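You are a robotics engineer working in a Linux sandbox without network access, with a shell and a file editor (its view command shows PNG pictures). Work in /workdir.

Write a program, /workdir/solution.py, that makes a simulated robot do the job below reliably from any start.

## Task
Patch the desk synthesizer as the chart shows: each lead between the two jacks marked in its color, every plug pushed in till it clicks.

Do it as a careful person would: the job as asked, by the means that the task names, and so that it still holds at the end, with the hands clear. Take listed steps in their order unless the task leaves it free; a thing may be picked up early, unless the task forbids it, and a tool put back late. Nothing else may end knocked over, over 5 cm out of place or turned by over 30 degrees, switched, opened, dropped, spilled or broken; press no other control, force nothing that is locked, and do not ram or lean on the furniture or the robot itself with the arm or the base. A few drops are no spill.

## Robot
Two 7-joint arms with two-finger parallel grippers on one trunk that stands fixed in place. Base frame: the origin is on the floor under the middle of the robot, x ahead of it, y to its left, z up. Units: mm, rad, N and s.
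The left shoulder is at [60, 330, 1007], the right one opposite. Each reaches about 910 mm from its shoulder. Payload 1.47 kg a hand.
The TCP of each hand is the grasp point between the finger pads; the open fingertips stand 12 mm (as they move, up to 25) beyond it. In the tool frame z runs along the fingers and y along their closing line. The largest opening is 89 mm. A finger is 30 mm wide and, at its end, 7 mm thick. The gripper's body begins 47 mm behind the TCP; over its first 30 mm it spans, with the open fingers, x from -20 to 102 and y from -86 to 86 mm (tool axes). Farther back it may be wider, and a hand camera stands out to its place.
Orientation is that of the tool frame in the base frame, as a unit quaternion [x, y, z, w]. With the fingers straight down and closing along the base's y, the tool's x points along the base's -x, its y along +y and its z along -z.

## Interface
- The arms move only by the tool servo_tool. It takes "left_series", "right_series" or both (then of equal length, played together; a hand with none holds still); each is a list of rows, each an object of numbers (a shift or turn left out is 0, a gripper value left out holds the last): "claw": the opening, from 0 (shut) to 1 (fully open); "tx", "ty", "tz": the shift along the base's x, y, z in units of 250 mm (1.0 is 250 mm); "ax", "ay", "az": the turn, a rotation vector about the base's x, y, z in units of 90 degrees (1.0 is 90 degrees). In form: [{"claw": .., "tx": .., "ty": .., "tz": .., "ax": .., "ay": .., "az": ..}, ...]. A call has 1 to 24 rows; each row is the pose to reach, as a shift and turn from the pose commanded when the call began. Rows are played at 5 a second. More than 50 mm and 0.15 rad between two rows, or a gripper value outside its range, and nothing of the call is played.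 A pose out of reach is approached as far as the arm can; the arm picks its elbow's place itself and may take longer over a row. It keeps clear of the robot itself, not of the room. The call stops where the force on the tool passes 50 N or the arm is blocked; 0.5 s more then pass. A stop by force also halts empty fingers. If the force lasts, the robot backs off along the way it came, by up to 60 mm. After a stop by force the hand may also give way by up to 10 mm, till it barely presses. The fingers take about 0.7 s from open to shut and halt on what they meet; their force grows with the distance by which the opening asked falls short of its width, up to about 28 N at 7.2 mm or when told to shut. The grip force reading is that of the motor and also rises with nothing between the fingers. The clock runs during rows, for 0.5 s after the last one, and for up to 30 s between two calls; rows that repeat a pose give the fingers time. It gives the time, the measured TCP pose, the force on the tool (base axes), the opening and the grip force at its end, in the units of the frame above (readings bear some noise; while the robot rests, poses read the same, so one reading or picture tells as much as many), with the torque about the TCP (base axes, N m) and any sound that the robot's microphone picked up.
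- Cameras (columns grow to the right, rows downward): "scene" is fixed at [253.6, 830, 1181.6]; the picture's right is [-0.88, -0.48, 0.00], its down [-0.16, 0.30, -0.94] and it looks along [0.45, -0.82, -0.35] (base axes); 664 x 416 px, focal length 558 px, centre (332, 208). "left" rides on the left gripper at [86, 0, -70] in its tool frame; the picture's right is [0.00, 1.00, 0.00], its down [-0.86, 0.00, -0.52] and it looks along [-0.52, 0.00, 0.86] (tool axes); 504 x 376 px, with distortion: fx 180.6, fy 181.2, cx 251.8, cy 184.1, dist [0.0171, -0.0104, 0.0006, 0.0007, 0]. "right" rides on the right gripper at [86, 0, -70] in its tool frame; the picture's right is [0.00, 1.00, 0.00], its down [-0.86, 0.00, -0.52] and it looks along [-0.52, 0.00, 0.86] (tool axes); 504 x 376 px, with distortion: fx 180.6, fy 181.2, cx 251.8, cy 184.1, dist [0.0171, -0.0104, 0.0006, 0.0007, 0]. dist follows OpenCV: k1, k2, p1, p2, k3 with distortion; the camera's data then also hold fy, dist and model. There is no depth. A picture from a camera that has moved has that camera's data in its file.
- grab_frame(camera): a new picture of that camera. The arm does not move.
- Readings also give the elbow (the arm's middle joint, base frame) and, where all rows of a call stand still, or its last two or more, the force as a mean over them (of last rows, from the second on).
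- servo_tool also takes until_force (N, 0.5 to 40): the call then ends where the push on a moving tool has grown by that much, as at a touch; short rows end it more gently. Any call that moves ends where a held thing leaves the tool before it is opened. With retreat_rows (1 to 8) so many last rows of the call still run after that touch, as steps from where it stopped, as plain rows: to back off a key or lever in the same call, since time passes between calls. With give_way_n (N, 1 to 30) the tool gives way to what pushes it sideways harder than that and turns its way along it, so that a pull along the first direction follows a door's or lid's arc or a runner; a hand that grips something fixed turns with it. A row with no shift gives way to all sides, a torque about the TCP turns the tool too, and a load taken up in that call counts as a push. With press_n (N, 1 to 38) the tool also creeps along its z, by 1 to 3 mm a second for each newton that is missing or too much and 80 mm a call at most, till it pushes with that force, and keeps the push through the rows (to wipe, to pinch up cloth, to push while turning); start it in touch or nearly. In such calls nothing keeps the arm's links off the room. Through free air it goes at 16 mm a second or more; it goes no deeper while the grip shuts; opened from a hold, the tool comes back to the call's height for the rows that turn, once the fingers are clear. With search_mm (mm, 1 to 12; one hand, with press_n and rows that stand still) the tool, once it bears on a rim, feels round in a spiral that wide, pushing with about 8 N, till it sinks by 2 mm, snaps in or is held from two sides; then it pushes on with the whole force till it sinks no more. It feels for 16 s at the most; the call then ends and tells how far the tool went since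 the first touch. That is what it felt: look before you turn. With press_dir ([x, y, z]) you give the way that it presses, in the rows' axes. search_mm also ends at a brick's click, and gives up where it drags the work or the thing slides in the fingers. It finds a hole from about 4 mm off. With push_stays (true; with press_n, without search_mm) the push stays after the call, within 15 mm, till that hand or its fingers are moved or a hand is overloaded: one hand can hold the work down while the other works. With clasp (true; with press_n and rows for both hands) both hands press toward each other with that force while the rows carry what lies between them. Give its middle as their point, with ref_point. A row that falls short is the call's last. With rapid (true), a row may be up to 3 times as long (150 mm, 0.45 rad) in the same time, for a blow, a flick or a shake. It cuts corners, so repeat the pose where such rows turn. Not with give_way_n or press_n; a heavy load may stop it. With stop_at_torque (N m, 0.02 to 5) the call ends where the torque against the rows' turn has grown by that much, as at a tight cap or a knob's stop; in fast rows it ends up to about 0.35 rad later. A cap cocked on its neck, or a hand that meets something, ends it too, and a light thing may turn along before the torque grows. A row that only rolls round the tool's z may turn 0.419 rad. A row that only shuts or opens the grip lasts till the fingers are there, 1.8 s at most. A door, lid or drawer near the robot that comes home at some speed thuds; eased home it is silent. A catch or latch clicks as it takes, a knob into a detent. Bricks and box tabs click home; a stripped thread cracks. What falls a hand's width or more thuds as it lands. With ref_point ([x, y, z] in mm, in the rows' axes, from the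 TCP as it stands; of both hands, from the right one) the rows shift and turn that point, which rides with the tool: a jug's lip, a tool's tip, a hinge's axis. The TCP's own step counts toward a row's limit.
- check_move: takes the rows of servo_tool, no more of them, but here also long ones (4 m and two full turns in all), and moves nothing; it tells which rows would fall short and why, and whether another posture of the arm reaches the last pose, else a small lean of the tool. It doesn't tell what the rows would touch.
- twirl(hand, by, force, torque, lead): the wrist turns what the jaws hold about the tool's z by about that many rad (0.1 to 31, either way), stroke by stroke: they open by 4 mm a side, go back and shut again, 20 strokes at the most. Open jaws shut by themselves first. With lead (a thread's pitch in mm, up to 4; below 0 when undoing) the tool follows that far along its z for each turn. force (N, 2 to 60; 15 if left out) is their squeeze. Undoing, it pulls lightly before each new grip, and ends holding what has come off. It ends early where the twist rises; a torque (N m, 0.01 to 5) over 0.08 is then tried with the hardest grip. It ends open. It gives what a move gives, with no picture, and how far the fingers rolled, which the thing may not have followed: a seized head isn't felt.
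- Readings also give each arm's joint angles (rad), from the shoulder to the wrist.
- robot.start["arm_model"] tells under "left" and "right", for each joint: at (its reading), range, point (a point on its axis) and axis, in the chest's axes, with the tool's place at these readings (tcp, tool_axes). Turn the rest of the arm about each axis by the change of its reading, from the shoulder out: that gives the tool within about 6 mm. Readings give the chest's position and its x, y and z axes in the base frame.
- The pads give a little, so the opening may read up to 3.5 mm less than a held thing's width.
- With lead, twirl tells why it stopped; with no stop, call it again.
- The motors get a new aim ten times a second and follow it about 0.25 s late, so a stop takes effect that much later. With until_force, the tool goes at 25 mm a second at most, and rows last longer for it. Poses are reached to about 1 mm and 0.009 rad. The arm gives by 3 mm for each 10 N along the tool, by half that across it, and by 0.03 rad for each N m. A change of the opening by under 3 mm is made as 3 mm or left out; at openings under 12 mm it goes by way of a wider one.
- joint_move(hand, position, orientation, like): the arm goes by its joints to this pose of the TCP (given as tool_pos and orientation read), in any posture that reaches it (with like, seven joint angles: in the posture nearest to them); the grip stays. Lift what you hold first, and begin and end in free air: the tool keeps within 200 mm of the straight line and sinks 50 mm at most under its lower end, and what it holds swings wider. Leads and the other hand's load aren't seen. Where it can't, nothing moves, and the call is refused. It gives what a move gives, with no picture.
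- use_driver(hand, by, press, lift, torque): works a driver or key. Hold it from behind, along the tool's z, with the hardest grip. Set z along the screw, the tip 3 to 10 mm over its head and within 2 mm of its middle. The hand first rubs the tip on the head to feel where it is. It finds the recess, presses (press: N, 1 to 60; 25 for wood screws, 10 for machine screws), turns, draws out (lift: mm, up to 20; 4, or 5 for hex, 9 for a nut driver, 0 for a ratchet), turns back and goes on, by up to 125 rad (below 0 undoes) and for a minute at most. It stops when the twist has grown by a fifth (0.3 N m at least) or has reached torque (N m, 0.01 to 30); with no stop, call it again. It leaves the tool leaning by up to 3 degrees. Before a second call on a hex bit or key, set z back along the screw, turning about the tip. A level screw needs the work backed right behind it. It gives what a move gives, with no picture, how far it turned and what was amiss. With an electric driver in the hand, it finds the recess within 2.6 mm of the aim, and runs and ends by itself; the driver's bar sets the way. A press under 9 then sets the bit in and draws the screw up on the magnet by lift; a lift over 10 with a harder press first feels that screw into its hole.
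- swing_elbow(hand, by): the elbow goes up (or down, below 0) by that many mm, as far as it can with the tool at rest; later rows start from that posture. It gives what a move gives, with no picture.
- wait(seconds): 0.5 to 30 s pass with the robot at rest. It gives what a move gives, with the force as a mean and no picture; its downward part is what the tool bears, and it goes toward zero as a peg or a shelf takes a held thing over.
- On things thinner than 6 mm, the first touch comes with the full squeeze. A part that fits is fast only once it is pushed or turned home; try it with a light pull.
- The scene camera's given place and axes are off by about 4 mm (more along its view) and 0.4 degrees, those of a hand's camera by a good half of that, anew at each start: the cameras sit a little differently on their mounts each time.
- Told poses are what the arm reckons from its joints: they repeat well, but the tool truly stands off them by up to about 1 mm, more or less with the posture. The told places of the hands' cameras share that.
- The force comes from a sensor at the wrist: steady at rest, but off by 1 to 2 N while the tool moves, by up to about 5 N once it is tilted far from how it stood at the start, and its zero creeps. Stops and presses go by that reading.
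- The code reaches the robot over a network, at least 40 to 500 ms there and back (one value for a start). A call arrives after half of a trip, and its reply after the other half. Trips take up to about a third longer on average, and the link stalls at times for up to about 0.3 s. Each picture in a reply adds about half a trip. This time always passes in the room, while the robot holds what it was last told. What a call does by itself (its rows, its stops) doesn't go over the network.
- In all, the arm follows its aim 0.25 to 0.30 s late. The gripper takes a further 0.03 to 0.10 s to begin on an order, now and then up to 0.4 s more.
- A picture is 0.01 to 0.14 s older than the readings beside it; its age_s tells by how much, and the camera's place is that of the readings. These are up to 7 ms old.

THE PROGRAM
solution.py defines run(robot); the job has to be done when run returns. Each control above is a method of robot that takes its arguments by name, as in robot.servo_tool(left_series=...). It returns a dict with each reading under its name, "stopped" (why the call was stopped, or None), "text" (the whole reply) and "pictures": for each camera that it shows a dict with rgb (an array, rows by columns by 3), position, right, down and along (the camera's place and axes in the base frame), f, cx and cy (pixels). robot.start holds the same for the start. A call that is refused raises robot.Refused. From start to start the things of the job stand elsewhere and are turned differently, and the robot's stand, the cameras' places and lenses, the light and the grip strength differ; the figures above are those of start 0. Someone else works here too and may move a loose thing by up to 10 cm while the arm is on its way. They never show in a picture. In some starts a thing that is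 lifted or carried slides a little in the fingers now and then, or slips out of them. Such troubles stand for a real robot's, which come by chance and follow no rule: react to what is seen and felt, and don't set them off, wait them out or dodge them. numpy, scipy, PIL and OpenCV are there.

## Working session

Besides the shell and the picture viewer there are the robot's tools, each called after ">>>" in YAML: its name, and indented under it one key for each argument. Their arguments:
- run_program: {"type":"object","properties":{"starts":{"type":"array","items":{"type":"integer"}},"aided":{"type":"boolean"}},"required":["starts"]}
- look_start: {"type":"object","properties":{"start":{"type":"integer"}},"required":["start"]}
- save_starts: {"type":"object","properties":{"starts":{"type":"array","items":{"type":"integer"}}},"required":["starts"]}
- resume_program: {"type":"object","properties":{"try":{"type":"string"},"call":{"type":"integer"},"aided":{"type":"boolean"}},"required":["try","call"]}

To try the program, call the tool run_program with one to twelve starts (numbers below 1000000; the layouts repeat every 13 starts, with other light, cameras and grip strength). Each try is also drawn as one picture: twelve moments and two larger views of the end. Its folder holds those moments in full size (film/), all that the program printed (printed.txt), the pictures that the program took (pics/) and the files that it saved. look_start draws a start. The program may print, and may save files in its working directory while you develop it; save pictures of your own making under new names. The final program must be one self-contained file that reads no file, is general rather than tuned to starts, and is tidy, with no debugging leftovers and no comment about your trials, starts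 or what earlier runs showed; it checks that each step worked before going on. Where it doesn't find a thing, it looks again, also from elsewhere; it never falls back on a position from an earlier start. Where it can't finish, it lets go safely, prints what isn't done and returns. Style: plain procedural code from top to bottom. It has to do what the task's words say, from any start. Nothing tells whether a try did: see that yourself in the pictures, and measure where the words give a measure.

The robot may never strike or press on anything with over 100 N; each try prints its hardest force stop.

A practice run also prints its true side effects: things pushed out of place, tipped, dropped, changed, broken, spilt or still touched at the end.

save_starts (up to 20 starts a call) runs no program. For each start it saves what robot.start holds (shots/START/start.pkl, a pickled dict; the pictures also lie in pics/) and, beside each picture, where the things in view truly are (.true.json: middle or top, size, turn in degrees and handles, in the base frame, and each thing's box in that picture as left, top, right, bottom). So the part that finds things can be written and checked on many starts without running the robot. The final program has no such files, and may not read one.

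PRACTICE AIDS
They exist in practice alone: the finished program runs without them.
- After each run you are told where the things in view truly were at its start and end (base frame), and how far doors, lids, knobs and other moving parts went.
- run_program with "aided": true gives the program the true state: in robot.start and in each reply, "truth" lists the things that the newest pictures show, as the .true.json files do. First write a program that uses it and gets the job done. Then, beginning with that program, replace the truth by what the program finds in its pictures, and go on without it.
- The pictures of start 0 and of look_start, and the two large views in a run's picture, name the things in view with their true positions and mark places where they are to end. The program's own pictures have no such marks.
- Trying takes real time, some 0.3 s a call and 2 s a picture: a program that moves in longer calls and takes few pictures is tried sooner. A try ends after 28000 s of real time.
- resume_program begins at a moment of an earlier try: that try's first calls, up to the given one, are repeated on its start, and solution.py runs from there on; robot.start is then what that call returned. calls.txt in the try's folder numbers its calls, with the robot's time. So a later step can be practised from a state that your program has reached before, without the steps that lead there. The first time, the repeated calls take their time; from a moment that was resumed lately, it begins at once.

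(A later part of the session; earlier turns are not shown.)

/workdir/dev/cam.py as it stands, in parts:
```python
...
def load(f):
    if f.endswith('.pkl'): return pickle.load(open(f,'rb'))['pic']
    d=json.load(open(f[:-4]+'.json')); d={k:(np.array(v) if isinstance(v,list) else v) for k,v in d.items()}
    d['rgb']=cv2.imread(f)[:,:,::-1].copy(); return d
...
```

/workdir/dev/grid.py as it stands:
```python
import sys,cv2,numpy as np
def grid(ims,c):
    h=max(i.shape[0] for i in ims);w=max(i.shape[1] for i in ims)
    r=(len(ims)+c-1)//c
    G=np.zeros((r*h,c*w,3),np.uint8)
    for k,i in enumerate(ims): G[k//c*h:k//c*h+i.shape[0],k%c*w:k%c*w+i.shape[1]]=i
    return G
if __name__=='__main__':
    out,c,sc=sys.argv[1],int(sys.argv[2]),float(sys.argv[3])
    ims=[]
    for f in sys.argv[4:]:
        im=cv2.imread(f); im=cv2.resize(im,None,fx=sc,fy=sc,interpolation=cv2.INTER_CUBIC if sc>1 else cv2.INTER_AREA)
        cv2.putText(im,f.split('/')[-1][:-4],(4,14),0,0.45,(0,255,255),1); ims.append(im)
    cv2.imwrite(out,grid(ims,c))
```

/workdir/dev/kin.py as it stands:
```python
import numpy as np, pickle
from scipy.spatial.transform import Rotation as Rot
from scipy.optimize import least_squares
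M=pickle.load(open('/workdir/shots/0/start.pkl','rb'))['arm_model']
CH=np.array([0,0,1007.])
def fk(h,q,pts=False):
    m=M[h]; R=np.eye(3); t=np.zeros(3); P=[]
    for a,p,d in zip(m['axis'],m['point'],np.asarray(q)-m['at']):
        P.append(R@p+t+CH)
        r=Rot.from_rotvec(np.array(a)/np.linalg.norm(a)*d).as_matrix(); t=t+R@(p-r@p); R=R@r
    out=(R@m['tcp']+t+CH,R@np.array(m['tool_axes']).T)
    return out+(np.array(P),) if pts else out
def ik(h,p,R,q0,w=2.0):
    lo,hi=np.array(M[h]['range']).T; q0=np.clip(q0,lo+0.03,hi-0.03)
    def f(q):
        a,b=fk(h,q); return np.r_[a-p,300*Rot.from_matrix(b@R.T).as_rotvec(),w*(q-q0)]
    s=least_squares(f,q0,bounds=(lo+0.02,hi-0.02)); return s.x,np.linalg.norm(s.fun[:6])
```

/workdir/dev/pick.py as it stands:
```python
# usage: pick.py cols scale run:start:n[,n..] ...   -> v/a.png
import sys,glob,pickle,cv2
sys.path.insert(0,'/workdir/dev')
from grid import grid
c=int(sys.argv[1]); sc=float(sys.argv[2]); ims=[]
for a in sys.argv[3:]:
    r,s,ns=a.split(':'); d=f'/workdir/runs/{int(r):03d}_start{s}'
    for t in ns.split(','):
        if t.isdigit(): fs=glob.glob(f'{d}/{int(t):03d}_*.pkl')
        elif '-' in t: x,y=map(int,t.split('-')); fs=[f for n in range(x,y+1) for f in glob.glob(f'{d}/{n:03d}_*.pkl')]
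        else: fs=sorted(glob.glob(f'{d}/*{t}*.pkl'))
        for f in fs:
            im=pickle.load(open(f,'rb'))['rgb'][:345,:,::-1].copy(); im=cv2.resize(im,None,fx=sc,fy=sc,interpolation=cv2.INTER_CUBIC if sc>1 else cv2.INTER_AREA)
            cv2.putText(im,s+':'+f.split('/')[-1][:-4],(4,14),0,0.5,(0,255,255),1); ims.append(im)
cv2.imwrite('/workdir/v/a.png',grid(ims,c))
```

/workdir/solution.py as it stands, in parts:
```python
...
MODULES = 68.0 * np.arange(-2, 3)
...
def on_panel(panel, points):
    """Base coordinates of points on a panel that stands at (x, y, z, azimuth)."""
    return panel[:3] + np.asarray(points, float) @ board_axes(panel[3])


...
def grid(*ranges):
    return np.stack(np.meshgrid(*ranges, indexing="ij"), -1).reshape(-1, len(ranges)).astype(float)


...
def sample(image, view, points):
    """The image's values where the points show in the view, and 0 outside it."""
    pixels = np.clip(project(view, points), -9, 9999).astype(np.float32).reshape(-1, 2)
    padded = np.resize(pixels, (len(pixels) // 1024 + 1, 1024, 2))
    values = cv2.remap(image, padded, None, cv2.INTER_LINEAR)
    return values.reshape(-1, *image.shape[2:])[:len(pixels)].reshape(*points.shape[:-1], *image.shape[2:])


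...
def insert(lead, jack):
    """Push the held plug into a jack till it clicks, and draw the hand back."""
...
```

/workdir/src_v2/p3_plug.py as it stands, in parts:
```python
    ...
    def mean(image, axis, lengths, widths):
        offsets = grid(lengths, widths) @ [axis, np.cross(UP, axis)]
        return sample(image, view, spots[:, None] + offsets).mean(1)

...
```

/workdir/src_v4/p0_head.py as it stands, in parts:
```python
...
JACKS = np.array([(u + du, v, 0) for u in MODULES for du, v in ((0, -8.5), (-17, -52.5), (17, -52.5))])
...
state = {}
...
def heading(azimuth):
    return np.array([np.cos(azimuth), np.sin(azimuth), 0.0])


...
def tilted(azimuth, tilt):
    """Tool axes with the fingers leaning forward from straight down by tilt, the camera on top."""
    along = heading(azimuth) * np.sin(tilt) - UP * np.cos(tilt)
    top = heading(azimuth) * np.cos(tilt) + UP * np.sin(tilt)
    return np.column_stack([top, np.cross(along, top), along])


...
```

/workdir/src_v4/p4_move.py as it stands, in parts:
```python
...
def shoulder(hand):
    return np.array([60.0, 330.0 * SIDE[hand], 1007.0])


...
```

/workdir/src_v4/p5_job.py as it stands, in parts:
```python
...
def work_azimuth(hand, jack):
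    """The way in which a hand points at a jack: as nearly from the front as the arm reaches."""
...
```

View /workdir/v/a.png

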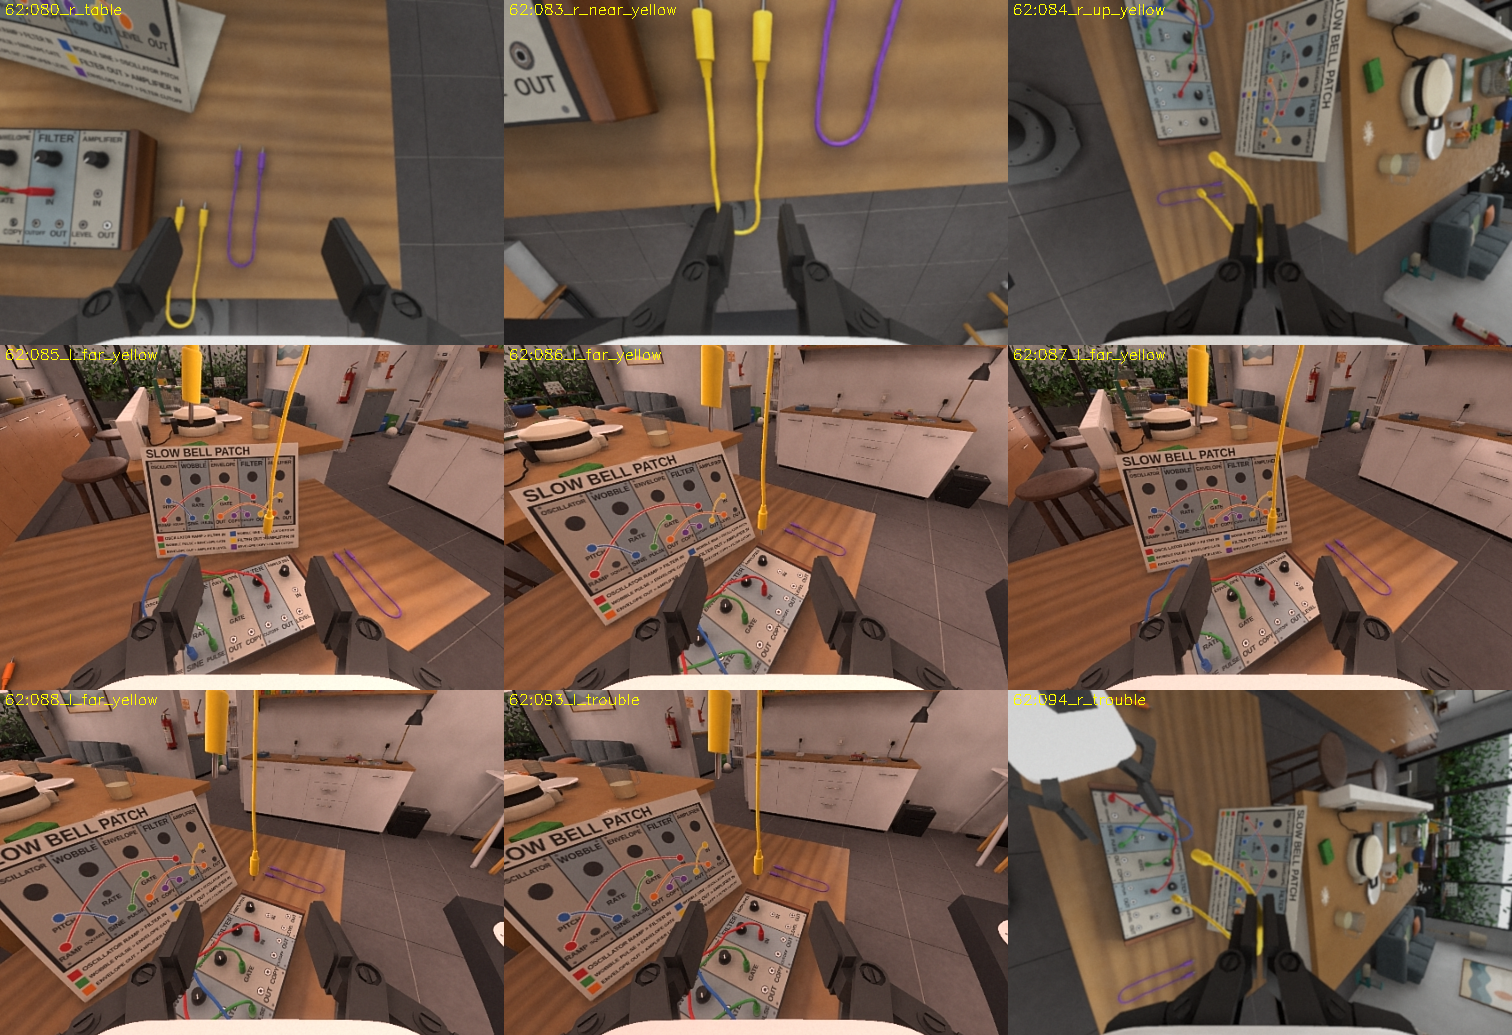

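```bash
cd /workdir && cat > dev/wb.py <<'EOF'
import sys,glob,pickle,re,numpy as np,cv2
sys.path.insert(0,'/workdir')
import solution as S
S.LOG=lambda *a:None
def hs(rgb):
    h,s,v=cv2.cvtColor(np.float32(rgb).reshape(1,1,3)/255,cv2.COLOR_RGB2HSV)[0,0]; return h,s,v
rows=[]
for d in sorted(glob.glob('/workdir/runs/03[3458]_start*')):
    fs=sorted(glob.glob(d+'/*.pkl'))
    if len(fs)<30: continue
    last=pickle.load(open(fs[20],'rb')); st=last['st']
    if 'panel' not in st: continue
    P=st['panel']
    for h in 'lr':
        g=[];b=[];w=[]
        for f in fs[:20]:
            if f'_{h}_sv' in f:
                v=pickle.load(open(f,'rb')); im=v['rgb'].astype(np.float32)
                pts=S.grid(S.MODULES[::2],np.arange(-70,71,5),[0])[:,None]+S.grid(np.arange(-28,29,7),[0],[0])
                c=S.sample(im,v,S.on_panel(P,pts.reshape(-1,3))); c=c[c.min(1)>0]; 
                c=c[(c.mean(1)>np.percentile(c.mean(1),50))&(c.max(1)<250)]
                if len(c): g.append(np.median(np.log(c/c[:,1:2]),0))
        g=np.exp(np.median(g,0))
        out=[]
        for col in S.HUES:
            hh=[]
            L=open(d+'/log.txt').read().split('\n')
            for i,l in enumerate(L):
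                m=re.search(r'hanging %s \[([^]]*)\]'%col,l)
                if m and 'close' in L[i-1] and {'l':'left','r':'right'}[h] in L[i-1]:
                    n=int(L[i-1].split()[2]); v=pickle.load(open(glob.glob(d+'/%03d_*.pkl'%n)[0],'rb'))
                    mid=np.array([float(x) for x in m.group(1).split(',')])
                    c=np.median(S.sample(v['rgb'].astype(np.float32),v,mid+S.grid([-2,0,2],[-2,0,2],[-4,0,4])),0)
                    hh.append((hs(c)[0],hs(c/g)[0],hs(c)[1],hs(c/g)[1]))
            if hh: x=np.array(hh)[0]; out.append('%s %3.0f>%3.0f s%.2f>%.2f'%(col[:3],*x))
        print(d[-11:],h,np.round(g[[0,2]],2),' | '.join(out))
EOF
python dev/wb.py
```

```text
033_start14 l [0.98 0.97] yel  48> 47 s0.87>0.87 | blu 218>219 s0.71>0.71 | pur 267>267 s0.60>0.61
033_start14 r [0.95 0.97] red 358>357 s0.77>0.78 | ora  25> 23 s0.86>0.86 | gre 127>127 s0.57>0.55
033_start15 l [1.   0.99] yel  52> 52 s0.81>0.80 | blu 219>219 s0.70>0.70 | pur 268>268 s0.60>0.61
033_start15 r [1.   1.01] red 357>358 s0.74>0.74 | ora  24> 24 s0.83>0.83 | gre 130>129 s0.51>0.51
033_start16 l [1.04 0.93] yel  44> 46 s0.88>0.87 | blu 219>220 s0.67>0.71 | pur 273>267 s0.58>0.61
033_start16 r [1.06 0.92] red 359>357 s0.77>0.76 | ora  22> 23 s0.88>0.86 | gre 118>127 s0.50>0.51
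033_start18 l [1.05 0.94] yel  43> 46 s0.89>0.88 | blu 219>220 s0.69>0.72 | pur 275>268 s0.57>0.60
033_start18 r [1.   0.94] red 358>357 s0.77>0.77 | ora  24> 23 s0.86>0.85 | gre 124>128 s0.55>0.55
033_start19 l [1.1  0.89] yel  42> 46 s0.89>0.86 | blu 219>220 s0.61>0.69 | pur 284>270 s0.56>0.61
033_start19 r [1.04 0.93] red 359>358 s0.77>0.76 | ora  22> 23 s0.87>0.85 | gre 119>125 s0.52>0.54
033_start20 l [1.05 0.9 ] yel  44> 46 s0.90>0.89 | blu 218>221 s0.64>0.69 | pur 275>266 s0.58>0.62
033_start20 r [1.09 0.87] red   1>358 s0.79>0.76 | ora  21> 22 s0.87>0.84 | gre 112>124 s0.55>0.52
033_start21 l [1.06 0.89] yel  43> 46 s0.89>0.86 | blu 218>220 s0.62>0.68
033_start21 r [1.06 0.9 ] red   1>359 s0.78>0.75 | gre 118>128 s0.50>0.51
033_start25 l [1.04 0.9 ] yel  45> 46 s0.91>0.90 | blu 218>221 s0.67>0.71 | pur 276>267 s0.55>0.60
033_start25 r [1.08 0.91] red 359>357 s0.75>0.73 | ora  22> 23 s0.85>0.82 | gre 116>126 s0.51>0.52
035_start28 l [1.03 0.95] yel  44> 45 s0.90>0.89 | blu 219>220 s0.67>0.70 | pur 273>268 s0.59>0.61
035_start28 r [1.06 0.94] red 359>357 s0.78>0.77 | ora  22> 23 s0.84>0.82 | gre 119>126 s0.50>0.52
035_start29 l [1.04 0.9 ] yel  43> 45 s0.89>0.88 | blu 217>220 s0.64>0.69 | pur 277>268 s0.55>0.60
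035_start29 r [1.01 0.91] red 359>357 s0.77>0.77 | ora  22> 22 s0.83>0.81 | gre 122>128 s0.53>0.54
035_start31 l [1.09 0.89] yel  43> 47 s0.92>0.91 | blu 217>219 s0.68>0.74 | pur 282>269 s0.56>0.60
035_start31 r [1.07 0.9 ] red 360>358 s0.79>0.77 | ora  22> 23 s0.89>0.87 | gre 116>125 s0.54>0.53
035_start34 l [1.12 0.87] yel  42> 47 s0.93>0.91 | blu 217>220 s0.65>0.73 | pur 286>269 s0.56>0.62
035_start34 r [1.07 0.89] red 360>358 s0.78>0.76 | ora  22> 23 s0.85>0.82 | gre 117>128 s0.50>0.50
038_start52 l [1.02 0.97] yel  44> 45 s0.90>0.89 | blu 219>219 s0.70>0.71 | pur 271>268 s0.61>0.62
038_start52 r [1.   0.97] red 358>357 s0.79>0.79 | ora  24> 23 s0.87>0.86 | gre 125>127 s0.55>0.55
038_start53 l [1.04 0.91] yel  45> 47 s0.89>0.87 | blu 217>219 s0.64>0.68 | pur 277>268 s0.56>0.60
038_start53 r [1.02 0.92] red 359>357 s0.73>0.73 | ora  25> 25 s0.85>0.83 | gre 122>128 s0.52>0.53
038_start54 l [1.04 0.96] yel  45> 47 s0.88>0.87 | blu 220>221 s0.65>0.68 | pur 274>269 s0.59>0.61
038_start54 r [1.02 0.98] red 358>357 s0.77>0.76 | ora  22> 23 s0.85>0.84 | gre 125>128 s0.52>0.53
038_start55 l [0.98 0.94] yel  48> 47 s0.86>0.85 | blu 217>220 s0.69>0.70 | pur 268>267 s0.57>0.60
038_start55 r [1.02 0.95] red 358>357 s0.76>0.76 | ora  23> 24 s0.87>0.86 | gre 123>126 s0.53>0.54
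038_start56 l [0.99 0.97] yel  47> 46 s0.88>0.88 | blu 220>221 s0.67>0.67 | pur 267>267 s0.61>0.62
038_start56 r [0.99 0.96] red 358>357 s0.76>0.77 | ora  24> 24 s0.86>0.86 | gre 126>128 s0.57>0.56
038_start57 l [1.05 0.92] yel  44> 47 s0.90>0.89 | blu 219>220 s0.65>0.70 | pur 276>268 s0.58>0.62
038_start57 r [1.05 0.95] red 358>357 s0.78>0.77 | ora  22> 23 s0.85>0.84 | gre 121>126 s0.52>0.54
038_start58 l [1.01 0.95] yel  46> 46 s0.87>0.86 | blu 217>219 s0.68>0.71 | pur 273>269 s0.58>0.60
038_start58 r [1.01 0.94] red 359>357 s0.76>0.75 | ora  23> 23 s0.85>0.84 | gre 122>126 s0.54>0.54
038_start59 l [1.07 0.87] yel  45> 48 s0.92>0.90 | blu 217>220 s0.63>0.70 | pur 281>268 s0.56>0.62
038_start59 r [1.07 0.87] red   1>358 s0.76>0.73 | ora  23> 24 s0.87>0.85 | gre 111>123 s0.54>0.50
038_start60 l [0.95 0.97] yel  49> 46 s0.87>0.88 | blu 218>219 s0.73>0.72 | pur 266>268 s0.60>0.61
038_start60 r [1.14 0.87] red   2>  0 s0.82>0.76 | ora  21> 23 s0.90>0.86 | gre 111>127 s0.53>0.52
038_start61 l [1.03 0.9 ] yel  43> 45 s0.89>0.87 | blu 218>221 s0.64>0.68 | pur 278>270 s0.56>0.60
038_start61 r [1.05 0.87] red   0>357 s0.76>0.74 | ora  23> 24 s0.87>0.85 | gre 118>128 s0.53>0.54
038_start62 l [1.26 0.87] blu 221>220 s0.57>0.70
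038_start62 r [1.03 0.93] red   0>359 s0.78>0.76 | gre 120>126 s0.52>0.53
038_start63 l [1.03 0.93] yel  44> 46 s0.89>0.88 | blu 217>219 s0.67>0.71 | pur 275>269 s0.59>0.62
038_start63 r [1.03 0.93] red 359>357 s0.75>0.74 | ora  22> 22 s0.87>0.85 | gre 121>126 s0.53>0.54
```

```bash
cd /workdir && awk '$1>505 && $1<565' runs/038_start61/log.txt | sed 's/array//g' | cut -c1-420 | head -50; echo; awk '$1>1013 && $1<1150' runs/038_start61/log.txt | grep -v "panel\|look" | sed 's/array//g' | cut -c1-220 | head -50
```

```text
 506.4 look 80 right table
 506.4 lying yellow [([750.0, -322.0, 746.3], 0.99), ([750.0, -282.0, 746.3], 0.98)]
 506.4 hold right yellow 0.57 132.65 72.7 4.0 1 False [620.0, -322.0, 742.31] [1.0, 0.09, 0.0]
 510.8 look 81 right near_yellow
 512.3 look 82 right near_yellow
 513.5 look 83 right near_yellow
 513.5 near0 136 0.94
 513.5 near [-2.78, 0.45, 3.0] [1.0, 0.09, 0.0] 0.94231445
 518.0    ! servo_tool stopped in row 2 (right hand): the force on the tool changed by as much as was asked; the  None
 518.0 touch [0.1, 0.33, 0.6] [0.1, -0.2, 1.1]
 519.0 picked 3.2
 520.7 raised 2.8 [0.3, -0.2, 0.0]
 528.3 look 84 right up_yellow
 528.3 lifted 2.8 [0.7, 0.2, -0.2] [-0.194, -0.101, 0.031, 1.569, 0.45, 1.157, -1.751]
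 532.5 bent left [0.003, 0.391, -0.445, 2.534, -1.044, -1.405, 0.304] [215.9, 352.3, 1260.2]
 532.5 posture left [0.003, 0.391, -0.445, 2.534, -1.044, -1.405, 0.304] [215.9, 352.3, 1260.2]
 541.4 look 85 left far_yellow
 544.0 look 86 left far_yellow
 544.0 hanging yellow [658.57, -37.95, 1005.3] [0.03, 0.02, -1.0] 0.06 [656.93, -35.45, 1005.79] [0.2, -0.27, -0.94] 0.03
 546.2 look 87 left close_yellow
 549.2 look 88 left close_yellow
 551.2 look 89 left close_yellow
 551.2 hanging yellow [657.61, -37.19, 1005.55] [0.02, 0.06, -1.0] 0.04 [657.59, -37.29, 1005.57] [0.02, 0.03, -1.0] 0.05
 551.2 legs [204.36]
 556.1 caught 12.4 [-11.06, -0.37, 14.04] [-0.96, -0.0, 0.29] from pinch [7.39, -7.06, -234.53] [0.02, 0.06, -1.0]
 561.3 look 90 left above_yellow
 561.3 hole [-0.49, 0.1, -0.0] 2
 562.6 short [(([  6.13650652,  -0.62165371, -34.39217506]), ([ 0.00393491, -0.000124  ,  0.00334343])), (([  0.26194927,   0.24946576, -42.15824826]), ([-0.0131989 ,  0.03427785, -0.00904184]))] [[1.012, 1.452, -0.197, 0.487, 1.792, -0.616, -1.363], [-0.077, 0.237, 0.22, 1.585, 0.216, 0.817, -1.461]]
 563.8 short [(([  4.53650652,  -2.32165371, -17.29217506]), ([ 0.00435093, -0.00017878,  0.00611607])), (([-0.13805073, -0.75053424, -6.85824826]), ([-0.00282207,  0.00519081, -0.00360641]))] [[0.981, 1.459, -0.059, 0.541, 1.567, -0.646, -1.248], [-0.068, 0.262, 0.218, 1.639, 0.204, 0.764, -1.454]]
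 563.8 TROUBLE yellow a hand could not get to its place 12.4 2.8
 563.8 look 91 left trouble
 563.8 look 92 right trouble

1013.7 short [(([  1.25610667,  -2.07952491, -13.28202042]), ([ 0.00435943, -0.00562409,  0.00402803])), (([-0.75173452, -0.37649493, -5.21473699]), ([ 0.00299877,  0.00206837, -0.00421332]))] [[1.031, 1.506, -0.264, 0.5
1013.7 TROUBLE yellow a hand could not get to its place 11.6 3.2
1021.3 posture left [0.25, 0.464, -0.7, 2.52, -0.998, -1.504, 0.372] [229.9, 321.0, 1251.1]
1028.4 design [695.0, -60.0, 796.7, 0.0] 1.84
1038.6 posture left [0.283, 0.473, -0.733, 2.52, -0.993, -1.515, 0.382] [231.0, 316.9, 1250.1]
1048.8 hanging yellow [653.64, -45.68, 1019.17] [-0.08, 0.15, -0.99] 0.08 [652.66, -44.67, 1019.86] [0.11, -0.11, -0.99] 0.03
1056.9 hanging yellow [653.41, -45.86, 1018.55] [-0.06, 0.11, -0.99] 0.05
1056.9 legs [192.27]
1061.6 caught 12.0 [-12.88, -0.79, 13.3] [-0.98, -0.0, 0.21] from pinch [3.4, -15.93, -221.5] [-0.06, 0.11, -0.99]
1067.7 hole [-0.95, 0.3, -0.0] 1
1076.3    ! servo_tool stopped in row 5 (left hand): the force on the tool changed by as much as was asked; the c None
1076.3 down [0.24, -1.03, 9.45] [3.1, -3.8, 0.2]
1077.4 push [0.24, -1.23, 9.45] [-1.1, -1.4, 2.2]
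1078.5 push [0.24, -1.33, 7.55] [-1.2, -0.5, 3.9]
1079.5 push [-0.16, -1.23, 5.85] [-1.8, 0.2, 6.3]
1080.6 push [-0.06, -1.13, 4.55] [-2.2, 1.0, 9.6]
1081.6 push [0.14, -1.13, 3.25] [1.4, -1.4, 11.0]
1082.7    ! servo_tool None snap
1082.7 push [0.24, -1.43, -0.35] [-2.2, 1.0, 12.1]
1094.9 hanging yellow [629.12, -141.92, 899.16] [-0.13, 0.08, -0.99] 0.08 [654.46, -176.63, 859.68] [-0.13, 0.08, -0.99] 0.31
1102.2 hanging yellow [629.12, -142.66, 898.38] [-0.21, 0.1, -0.97] 0.03
1102.2 legs [192.27, 89.27]
1107.4 caught 12.0 [-13.01, -0.32, 12.64] [-0.98, 0.0, 0.21] from pinch [11.96, 39.04, -110.01] [-0.21, 0.1, -0.97]
1111.1 hole [-0.71, 0.48, 0.0] 3
1118.0 down [0.86, -1.49, 8.76] [3.2, -3.0, 1.6]
1119.0 push [0.96, -1.49, 6.16] [0.8, -1.5, 3.5]
1120.1 push [1.06, -1.69, 4.76] [-1.8, 1.5, 7.2]
1121.1 push [1.16, -1.59, 4.16] [-0.6, 1.2, 9.4]
1122.2 push [0.86, -1.99, 2.66] [-1.0, 1.0, 10.8]
1123.2    ! servo_tool None snap
1123.2 push [0.96, -1.19, -0.74] [-2.2, 1.9, 11.8]
```

```bash
cd /workdir && awk '$1>790 && $1<1400' runs/038_start60/log.txt | grep -v " panel \|front\|posture\|bent" | sed 's/array//g' | cut -c1-200 | head -120
```

```text
 792.5 look 135 right up_yellow
 792.5 lifted 3.2 [0.3, 0.1, 0.1] [-0.234, -0.068, -0.019, 1.522, 0.485, 1.211, -1.84]
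 805.8 look 136 left far_yellow
 809.0 look 137 left far_yellow
 809.0 hanging yellow [657.69, -44.61, 1003.43] [0.07, 0.01, -1.0] 0.04 [657.21, -43.95, 1005.14] [0.06, -0.03, -1.0] 0.02
 811.1 look 138 left close_yellow
 814.9 look 139 left close_yellow
 817.0 look 140 left close_yellow
 817.0 hanging yellow [658.33, -45.92, 1001.68] [0.09, -0.02, -1.0] 0.04 [658.16, -45.81, 1001.96] [0.04, 0.02, -1.0] 0.05
 817.0 legs [207.94]
 821.4 caught 12.4 [-10.46, -0.02, 14.16] [-0.95, 0.0, 0.31] from pinch [8.68, -15.36, -237.82] [0.09, -0.02, -1.0]
 827.7 look 141 left above_yellow
 827.7 hole [-0.21, -0.15, -0.0] 2
 829.7 look 142 left hover_yellow
 834.1 down [-0.15, 1.87, 15.23] [0.0, -0.3, -0.5]
 851.5 search [-6.55, 1.27, 12.43] [-0.1, -2.7, 8.2]
 857.8 down [-4.95, 0.87, 12.23] [-1.5, 1.8, 5.0]
 858.8 push [-5.05, 0.87, 12.13] [-2.6, 2.8, 9.0]
 877.9 search [-10.45, 5.17, 12.43] [-1.6, -3.1, 8.3]
 883.6 down [2.85, 3.17, 14.63] [0.4, 0.0, 0.2]
 901.0 search [-3.55, 2.57, 12.33] [1.0, -2.4, 8.7]
 903.7 TROUBLE yellow the pin did not find its hole 12.0 3.2
 903.7 look 143 left trouble
 903.7 look 144 right trouble
 914.2 elbow left [-0.719, 0.365, 0.295, 2.566, -1.096, -1.199, 0.154] [184.0, 417.9, 1263.0]
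 921.9 look 145 left panel
 921.9 design [665.0, -100.0, 796.7, -0.14] 1.9
 939.1 look 149 left far_yellow
 941.5 look 150 left far_yellow
 941.5 hanging yellow [660.44, -41.81, 999.25] [0.06, 0.01, -1.0] 0.03 [660.23, -41.7, 999.35] [0.02, 0.03, -1.0] 0.04
 943.7 look 151 left close_yellow
 946.7 look 152 left close_yellow
 948.7 look 153 left close_yellow
 948.7 hanging yellow [659.93, -40.92, 999.52] [0.08, -0.01, -1.0] 0.03 [659.72, -40.86, 999.83] [0.03, 0.03, -1.0] 0.04
 948.7 legs [210.13]
 953.2 caught 12.4 [-11.15, -0.95, 13.75] [-0.95, -0.0, 0.32] from pinch [9.18, -10.87, -240.17] [0.08, -0.01, -1.0]
 958.8 look 154 left above_yellow
 958.8 hole [-0.11, 0.03, -0.0] 2
 960.9 look 155 left hover_yellow
 965.4 down [0.8, 2.59, 17.1] [-0.5, 0.3, 0.1]
 983.0 search [-5.1, 2.79, 12.9] [1.0, -2.5, 7.8]
 989.5    ! servo_tool stopped in row 6 (left hand): the force on the tool changed by as much as was asked; the c None
 989.5 down [-5.7, 1.69, 12.8] [-0.3, 0.2, 0.9]
 990.8 push [-5.9, 2.09, 12.9] [-1.8, 1.7, 5.9]
 991.8 push [-5.7, 2.09, 12.8] [0.1, 0.8, 8.1]
1010.1 search [-11.5, 4.09, 12.6] [-2.6, -2.3, 8.3]
1017.4 down [2.3, 2.79, 12.8] [0.4, 0.7, 1.5]
1018.5 push [2.2, 2.49, 12.8] [-1.6, 2.2, 5.6]
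1019.5 push [2.3, 2.39, 12.7] [-1.4, 2.2, 7.9]
1020.6 push [2.4, 2.39, 12.7] [0.0, -0.2, 10.9]
1039.5 search [-4.4, 2.19, 12.6] [1.1, -3.1, 7.7]
1042.3 TROUBLE yellow the pin did not find its hole 12.0 3.2
1042.3 look 156 left trouble
1042.3 look 157 right trouble
1056.7 look 158 left panel
1056.7 design [665.0, -100.0, 796.7, -0.14] 1.86
1074.0 look 162 left far_yellow
1076.5 look 163 left far_yellow
1076.5 hanging yellow [659.7, -39.75, 999.3] [0.05, 0.03, -1.0] 0.04 [658.46, -39.27, 1000.82] [0.16, -0.01, -0.99] 0.01
1078.6 look 164 left close_yellow
1081.6 look 165 left close_yellow
1083.6 look 166 left close_yellow
1083.6 hanging yellow [659.99, -40.46, 998.49] [0.08, -0.01, -1.0] 0.04 [659.87, -40.52, 998.64] [0.03, 0.02, -1.0] 0.05
1083.6 legs [211.55]
1088.1 caught 12.4 [-10.27, -0.38, 13.79] [-0.95, 0.0, 0.31] from pinch [10.14, -10.46, -241.47] [0.08, -0.01, -1.0]
1093.6 look 167 left above_yellow
1093.6 hole [-0.04, -0.33, -0.0] 2
1095.5 look 168 left hover_yellow
1100.0 down [0.41, 2.38, 14.06] [-0.5, 0.4, 2.9]
1117.3 search [-6.29, 2.48, 14.06] [1.5, -2.7, 7.6]
1123.7    ! servo_tool stopped in row 6 (left hand): the force on the tool changed by as much as was asked; the c None
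1123.7 down [-5.89, 1.08, 14.06] [0.0, -0.3, 0.3]
1140.9 search [-12.49, 1.98, 13.76] [-2.1, -3.2, 7.5]
1146.2 down [1.61, 3.38, 15.36] [0.2, 0.1, -0.4]
1163.6 search [-4.49, 3.78, 13.66] [1.4, -3.4, 7.4]
1166.5 TROUBLE yellow the pin did not find its hole 12.4 2.8
1166.5 look 169 left trouble
1166.5 look 170 right trouble
1173.9 put down -551.52
1190.5 look 171 right laid
1194.6 look 172 right open_yellow
1204.5 look 173 left panel
1204.5 design [665.0, -100.0, 796.7, -0.14] 1.89
1214.7 lying yellow []
1214.7 hold left yellow -1.85 inf 144.73 4.0 -1 False [554.0, 230.0, 741.97] [0.57, 0.82, 0.0]
1214.7 lying yellow [([750.0, -330.0, 746.0], 0.7), ([748.0, -370.0, 746.0], 0.66)]
1214.7 hold right yellow 0.63 134.16 68.59 4.0 1 False [618.0, -354.0, 741.97] [1.0, -0.09, 0.0]
1222.3 look 177 right table
1222.3 lying yellow [([670.0, -538.0, 746.0], 0.62), ([750.0, -576.0, 746.0], 0.61)]
1222.3 hold right yellow 0.65 133.15 319.25 4.0 1 False [624.0, -608.0, 741.97] [0.94, 0.34, 0.0]
1225.3 look 178 right table
1225.3 lying yellow [([752.0, -574.0, 746.0], 0.6), ([670.0, -538.0, 746.0], 0.54)]
1225.3 hold right yellow -1.24 inf 266.57 4.0 -1 False [576.0, -548.0, 741.97] [0.97, 0.26, 0.0]
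1229.3 look 179 right table
1229.3 lying yellow [([750.0, -576.0, 746.0], 0.55), ([668.0, -538.0, 746.0], 0.54)]
1229.3 hold right yellow -1.32 inf 261.8 4.0 -1 False [610.0, -548.0, 741.97] [1.0, 0.09, 0.0]
1232.7 look 180 right table
1232.7 lying yellow [([670.0, -538.0, 746.0], 0.54), ([750.0, -576.0, 746.0], 0.54)]
1232.7 hold right yellow -1.19 inf 305.14 8.0 1 False [654.0, -598.0, 741.97] [0.94, 0.34, 0.0]
1242.1 look 181 left table
1242.1 lying yellow []
1242.1 hold left yellow -1.64 inf 140.96 4.0 1 False [564.0, 230.0, 741.97] [0.42, 0.91, 0.0]
1245.0 look 182 left table
1245.0 lying yellow []
1245.0 hold left yellow -1.78 inf 260.93 4.0 1 False [546.0, 350.0, 741.97] [0.94, 0.34, 0.0]
1248.9 look 183 left table
1248.9 lying yellow []
1248.9 hold left yellow -1.89 inf 406.22 4.0 -1 False [500.0, 488.0, 741.97] [0.77, 0.64, 0.0]
1252.2 look 184 left table
1252.2 lying yellow []
1252.2 hold left yellow -1.69 inf 137.81 4.0 1 False [592.0, 234.0, 741.97] [0.5, 0.87, 0.0]
1256.7 TROUBLE yellow the lead is not to be seen on the table 88.8 88.4
1256.7 look 185 left trouble
1256.7 look 186 right trouble
1256.7 lying yellow []
1256.7 hold left yellow -1.69 inf 137.81 4.0 1 False [592.0, 234.0, 741.97] [0.5, 0.87, 0.0]
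1256.7 lying yellow [([670.0, -538.0, 746.0], 0.54), ([750.0, -576.0, 746.0], 0.54)]
1256.7 hold right yellow -1.19 inf 305.14 8.0 1 False [654.0, -598.0, 741.97] [0.94, 0.34, 0.0]
1262.8 look 187 right table
1262.8 lying yellow [([670.0, -538.0, 746.0], 0.63), ([752.0, -574.0, 746.0], 0.59)]
```

```bash
cd /workdir/dev && python - <<'EOF'
from kin import *
np.set_printoptions(precision=2,suppress=True)
print(np.array(M['left']['range']).T)
for q in ([1.012, 1.452, -0.197, 0.487, 1.792, -0.616, -1.363],[0.981, 1.459, -0.059, 0.541, 1.567, -0.646, -1.248],[0.003, 0.391, -0.445, 2.534, -1.044, -1.405, 0.304]):
    p,R,P=fk('left',q,True); print(p,R[:,2]); print(P); print(np.linalg.norm(P[5]-P[1]))
EOF
cd /workdir; python dev/pick.py 3 1 38:61:90,91,92 38:60:141,142,143,144,177,178
```

```text
[[-3.05 -2.02 -3.05 -0.05 -3.05 -1.66 -3.05]
 [ 3.05  2.06  3.05  3.16  3.05  3.11  3.05]]
[ 677.13 -192.42  883.69] [ 0.92 -0.25 -0.29]
[[  60.    330.   1007.  ]
 [  60.    330.   1007.  ]
 [ 214.28   83.32 1041.66]
 [ 226.2    83.57  990.6 ]
 [ 425.53 -201.3   941.33]
 [ 425.53 -201.3   941.33]
 [ 538.9  -154.89  927.54]]
648.2303053217005
[ 677.68 -191.77  865.8 ] [ 0.92 -0.25 -0.29]
[[  60.    330.   1007.  ]
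 [  60.    330.   1007.  ]
 [ 221.98   88.02 1039.62]
 [ 227.78   84.87  987.61]
 [ 424.32 -197.11  915.68]
 [ 424.32 -197.11  915.68]
 [ 539.61 -153.85  909.84]]
647.2353903041857
[540.02 300.05 979.7 ] [ 0.81 -0.56 -0.18]
[[  60.    330.   1007.  ]
 [  60.    330.   1007.  ]
 [ 171.73  329.69 1277.87]
 [ 215.56  352.11 1259.84]
 [ 341.81  463.26  951.59]
 [ 341.81  463.26  951.59]
 [ 418.34  383.37 1005.98]]
316.61259186995727
```

View /workdir/v/a.png

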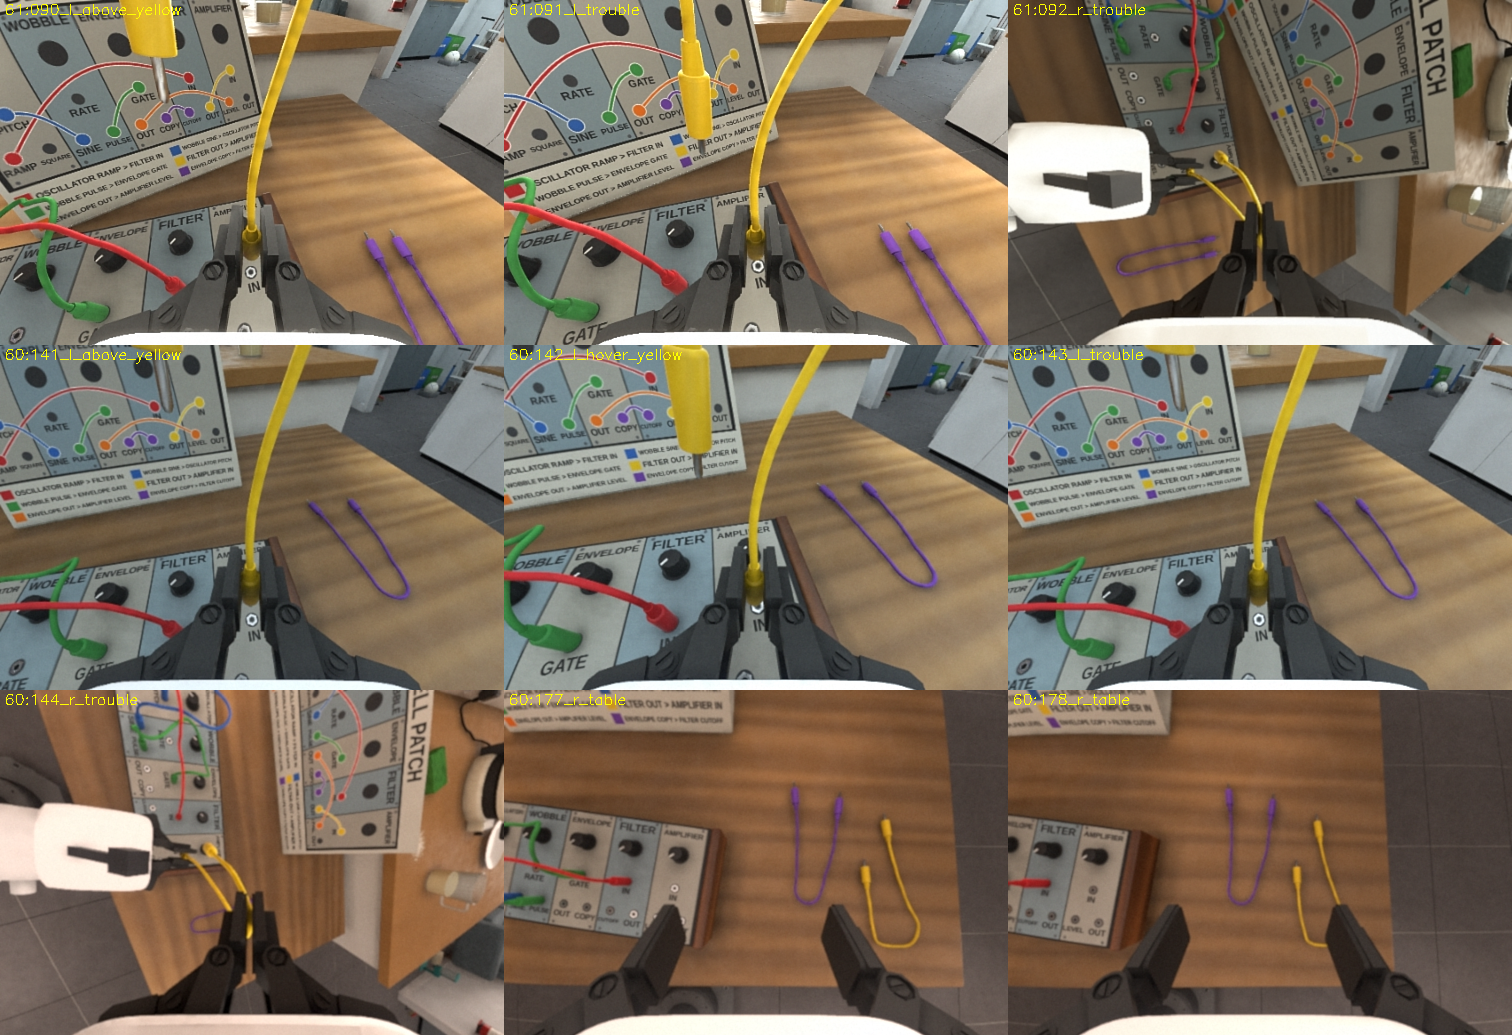

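```bash
cd /workdir/dev && cat > t20.py <<'EOF'
import sys,glob,pickle,re
sys.path.insert(0,'/workdir')
import numpy as np, solution as S
from kin import *
P={}
for d in sorted(glob.glob('/workdir/runs/03[358]_start*')):
    n=int(d.split('start')[1]); fs=sorted(glob.glob(d+'/*.pkl'))
    if len(fs)>25: P[n%13]=pickle.load(open(fs[20],'rb'))['st']['panel']
pickle.dump(P,open('panels.pkl','wb'))
q=[1.012, 1.452, -0.197, 0.487, 1.792, -0.616, -1.363]
p,R,Q=fk('left',q,True); D=p-Q[5]; print('hand',D@R, 'links',np.linalg.norm(Q[3]-Q[1]),np.linalg.norm(Q[5]-Q[3]))
for j4 in (0.3,0.47,0.6,0.8,1.0,1.2,1.4):
    q[3]=j4; p,R,Q=fk('left',q,True); print(j4,round(np.linalg.norm(Q[5]-Q[1])),end='; ')
print()
def gap(hand,pos,along):
    D=pos-258*along-S.shoulder(hand); a=D@along; return np.hypot(a,np.linalg.norm(D-a*along)+78)
for l in sorted(P):
    S.state['panel']=P[l]; out=[]
    for hand,js in (('left',(12,11,10,8,4,0)),('right',(1,9,5,6,7,13))):
        for j in js:
            az=S.work_azimuth(hand,j); al=S.tilted(az,S.WORK_TILT)[:,2]
            pos=S.on_panel(P[l],S.JACKS[j]+26*S.UP)-10*S.heading(az)
            out.append('%s%d:%d/%d'%(hand[0],j,np.degrees(az),gap(hand,pos,al)))
    print(l,np.round(P[l][:2]),round(np.degrees(P[l][3])),' '.join(out))
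EOF
python t20.py
```

```text
hand [ 15.67967729 -74.41103976 246.82939   ] links 297.68826552999354 351.1567883438963
0.3 648; 0.47 648; 0.6 646; 0.8 636; 1.0 620; 1.2 598; 1.4 570; 
0 [711. -49.] -10 l12:-19/619 l11:-19/553 l10:-19/530 l8:-19/509 l4:-19/454 l0:-19/478 r1:10/603 r9:10/454 r5:10/517 r6:10/502 r7:10/489 r13:10/389
1 [721.  54.] 6 l12:-11/602 l11:-11/535 l10:-11/509 l8:-11/483 l4:-11/413 l0:-11/422 r1:18/626 r9:18/512 r5:18/551 r6:18/550 r7:18/528 r13:18/450
2 [ 688. -113.] -2 l12:-25/651 l11:-15/622 l10:-15/594 l8:-15/566 l4:-15/488 l0:-15/485 r1:14/507 r9:14/405 r5:14/433 r6:14/435 r7:14/410 r13:14/361
3 [680.  52.] -4 l12:-16/543 l11:-16/477 l10:-16/453 l8:-16/431 l4:-16/375 l0:-16/413 r1:13/645 r9:13/487 r5:13/556 r6:13/539 r7:13/528 r13:13/422
4 [687. -48.] 0 l12:-15/638 l11:-15/572 l10:-15/544 l8:-15/518 l4:-15/443 l0:-15/445 r1:14/551 r9:14/430 r5:14/472 r6:14/469 r7:14/448 r13:14/368
5 [737. -99.] -9 l12:-34/633 l11:-19/611 l10:-19/587 l8:-19/565 l4:-19/505 l0:-19/522 r1:10/579 r9:10/451 r5:10/498 r6:10/493 r7:10/473 r13:10/388
6 [707.  -0.] -11 l12:-20/575 l11:-20/509 l10:-20/488 l8:-20/469 l4:-20/426 l0:-20/468 r1:9/645 r9:9/481 r5:9/554 r6:9/534 r7:9/525 r13:9/415
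7 [695.   4.] 2 l12:-13/608 l11:-13/542 l10:-13/515 l8:-13/489 l4:-13/417 l0:-13/423 r1:16/589 r9:16/464 r5:16/509 r6:16/505 r7:16/485 r13:16/401
8 [ 672. -102.] -8 l12:-19/649 l11:-19/583 l10:-19/556 l8:-19/531 l4:-19/462 l0:-19/470 r1:10/531 r9:10/394 r5:10/447 r6:10/437 r7:10/421 r13:10/331
9 [701. -60.] 0 l12:-14/657 l11:-14/591 l10:-14/563 l8:-14/537 l4:-14/462 l0:-14/463 r1:15/548 r9:15/437 r5:15/472 r6:15/472 r7:15/449 r13:15/378
10 [666.   6.] -1 l12:-15/579 l11:-15/513 l10:-15/486 l8:-15/461 l4:-15/392 l0:-15/401 r1:14/589 r9:14/445 r5:14/504 r6:14/491 r7:14/477 r13:14/380
11 [ 665. -105.] 3 l12:-23/648 l11:-13/622 l10:-13/591 l8:-13/562 l4:-13/476 l0:-13/463 r1:16/479 r9:16/393 r5:16/407 r6:16/413 r7:16/387 r13:16/355
12 [720. -91.] -1 l12:-30/640 l11:-15/623 l10:-15/596 l8:-15/569 l4:-15/495 l0:-15/497 r1:14/541 r9:14/442 r5:14/468 r6:14/472 r7:14/446 r13:14/392
```

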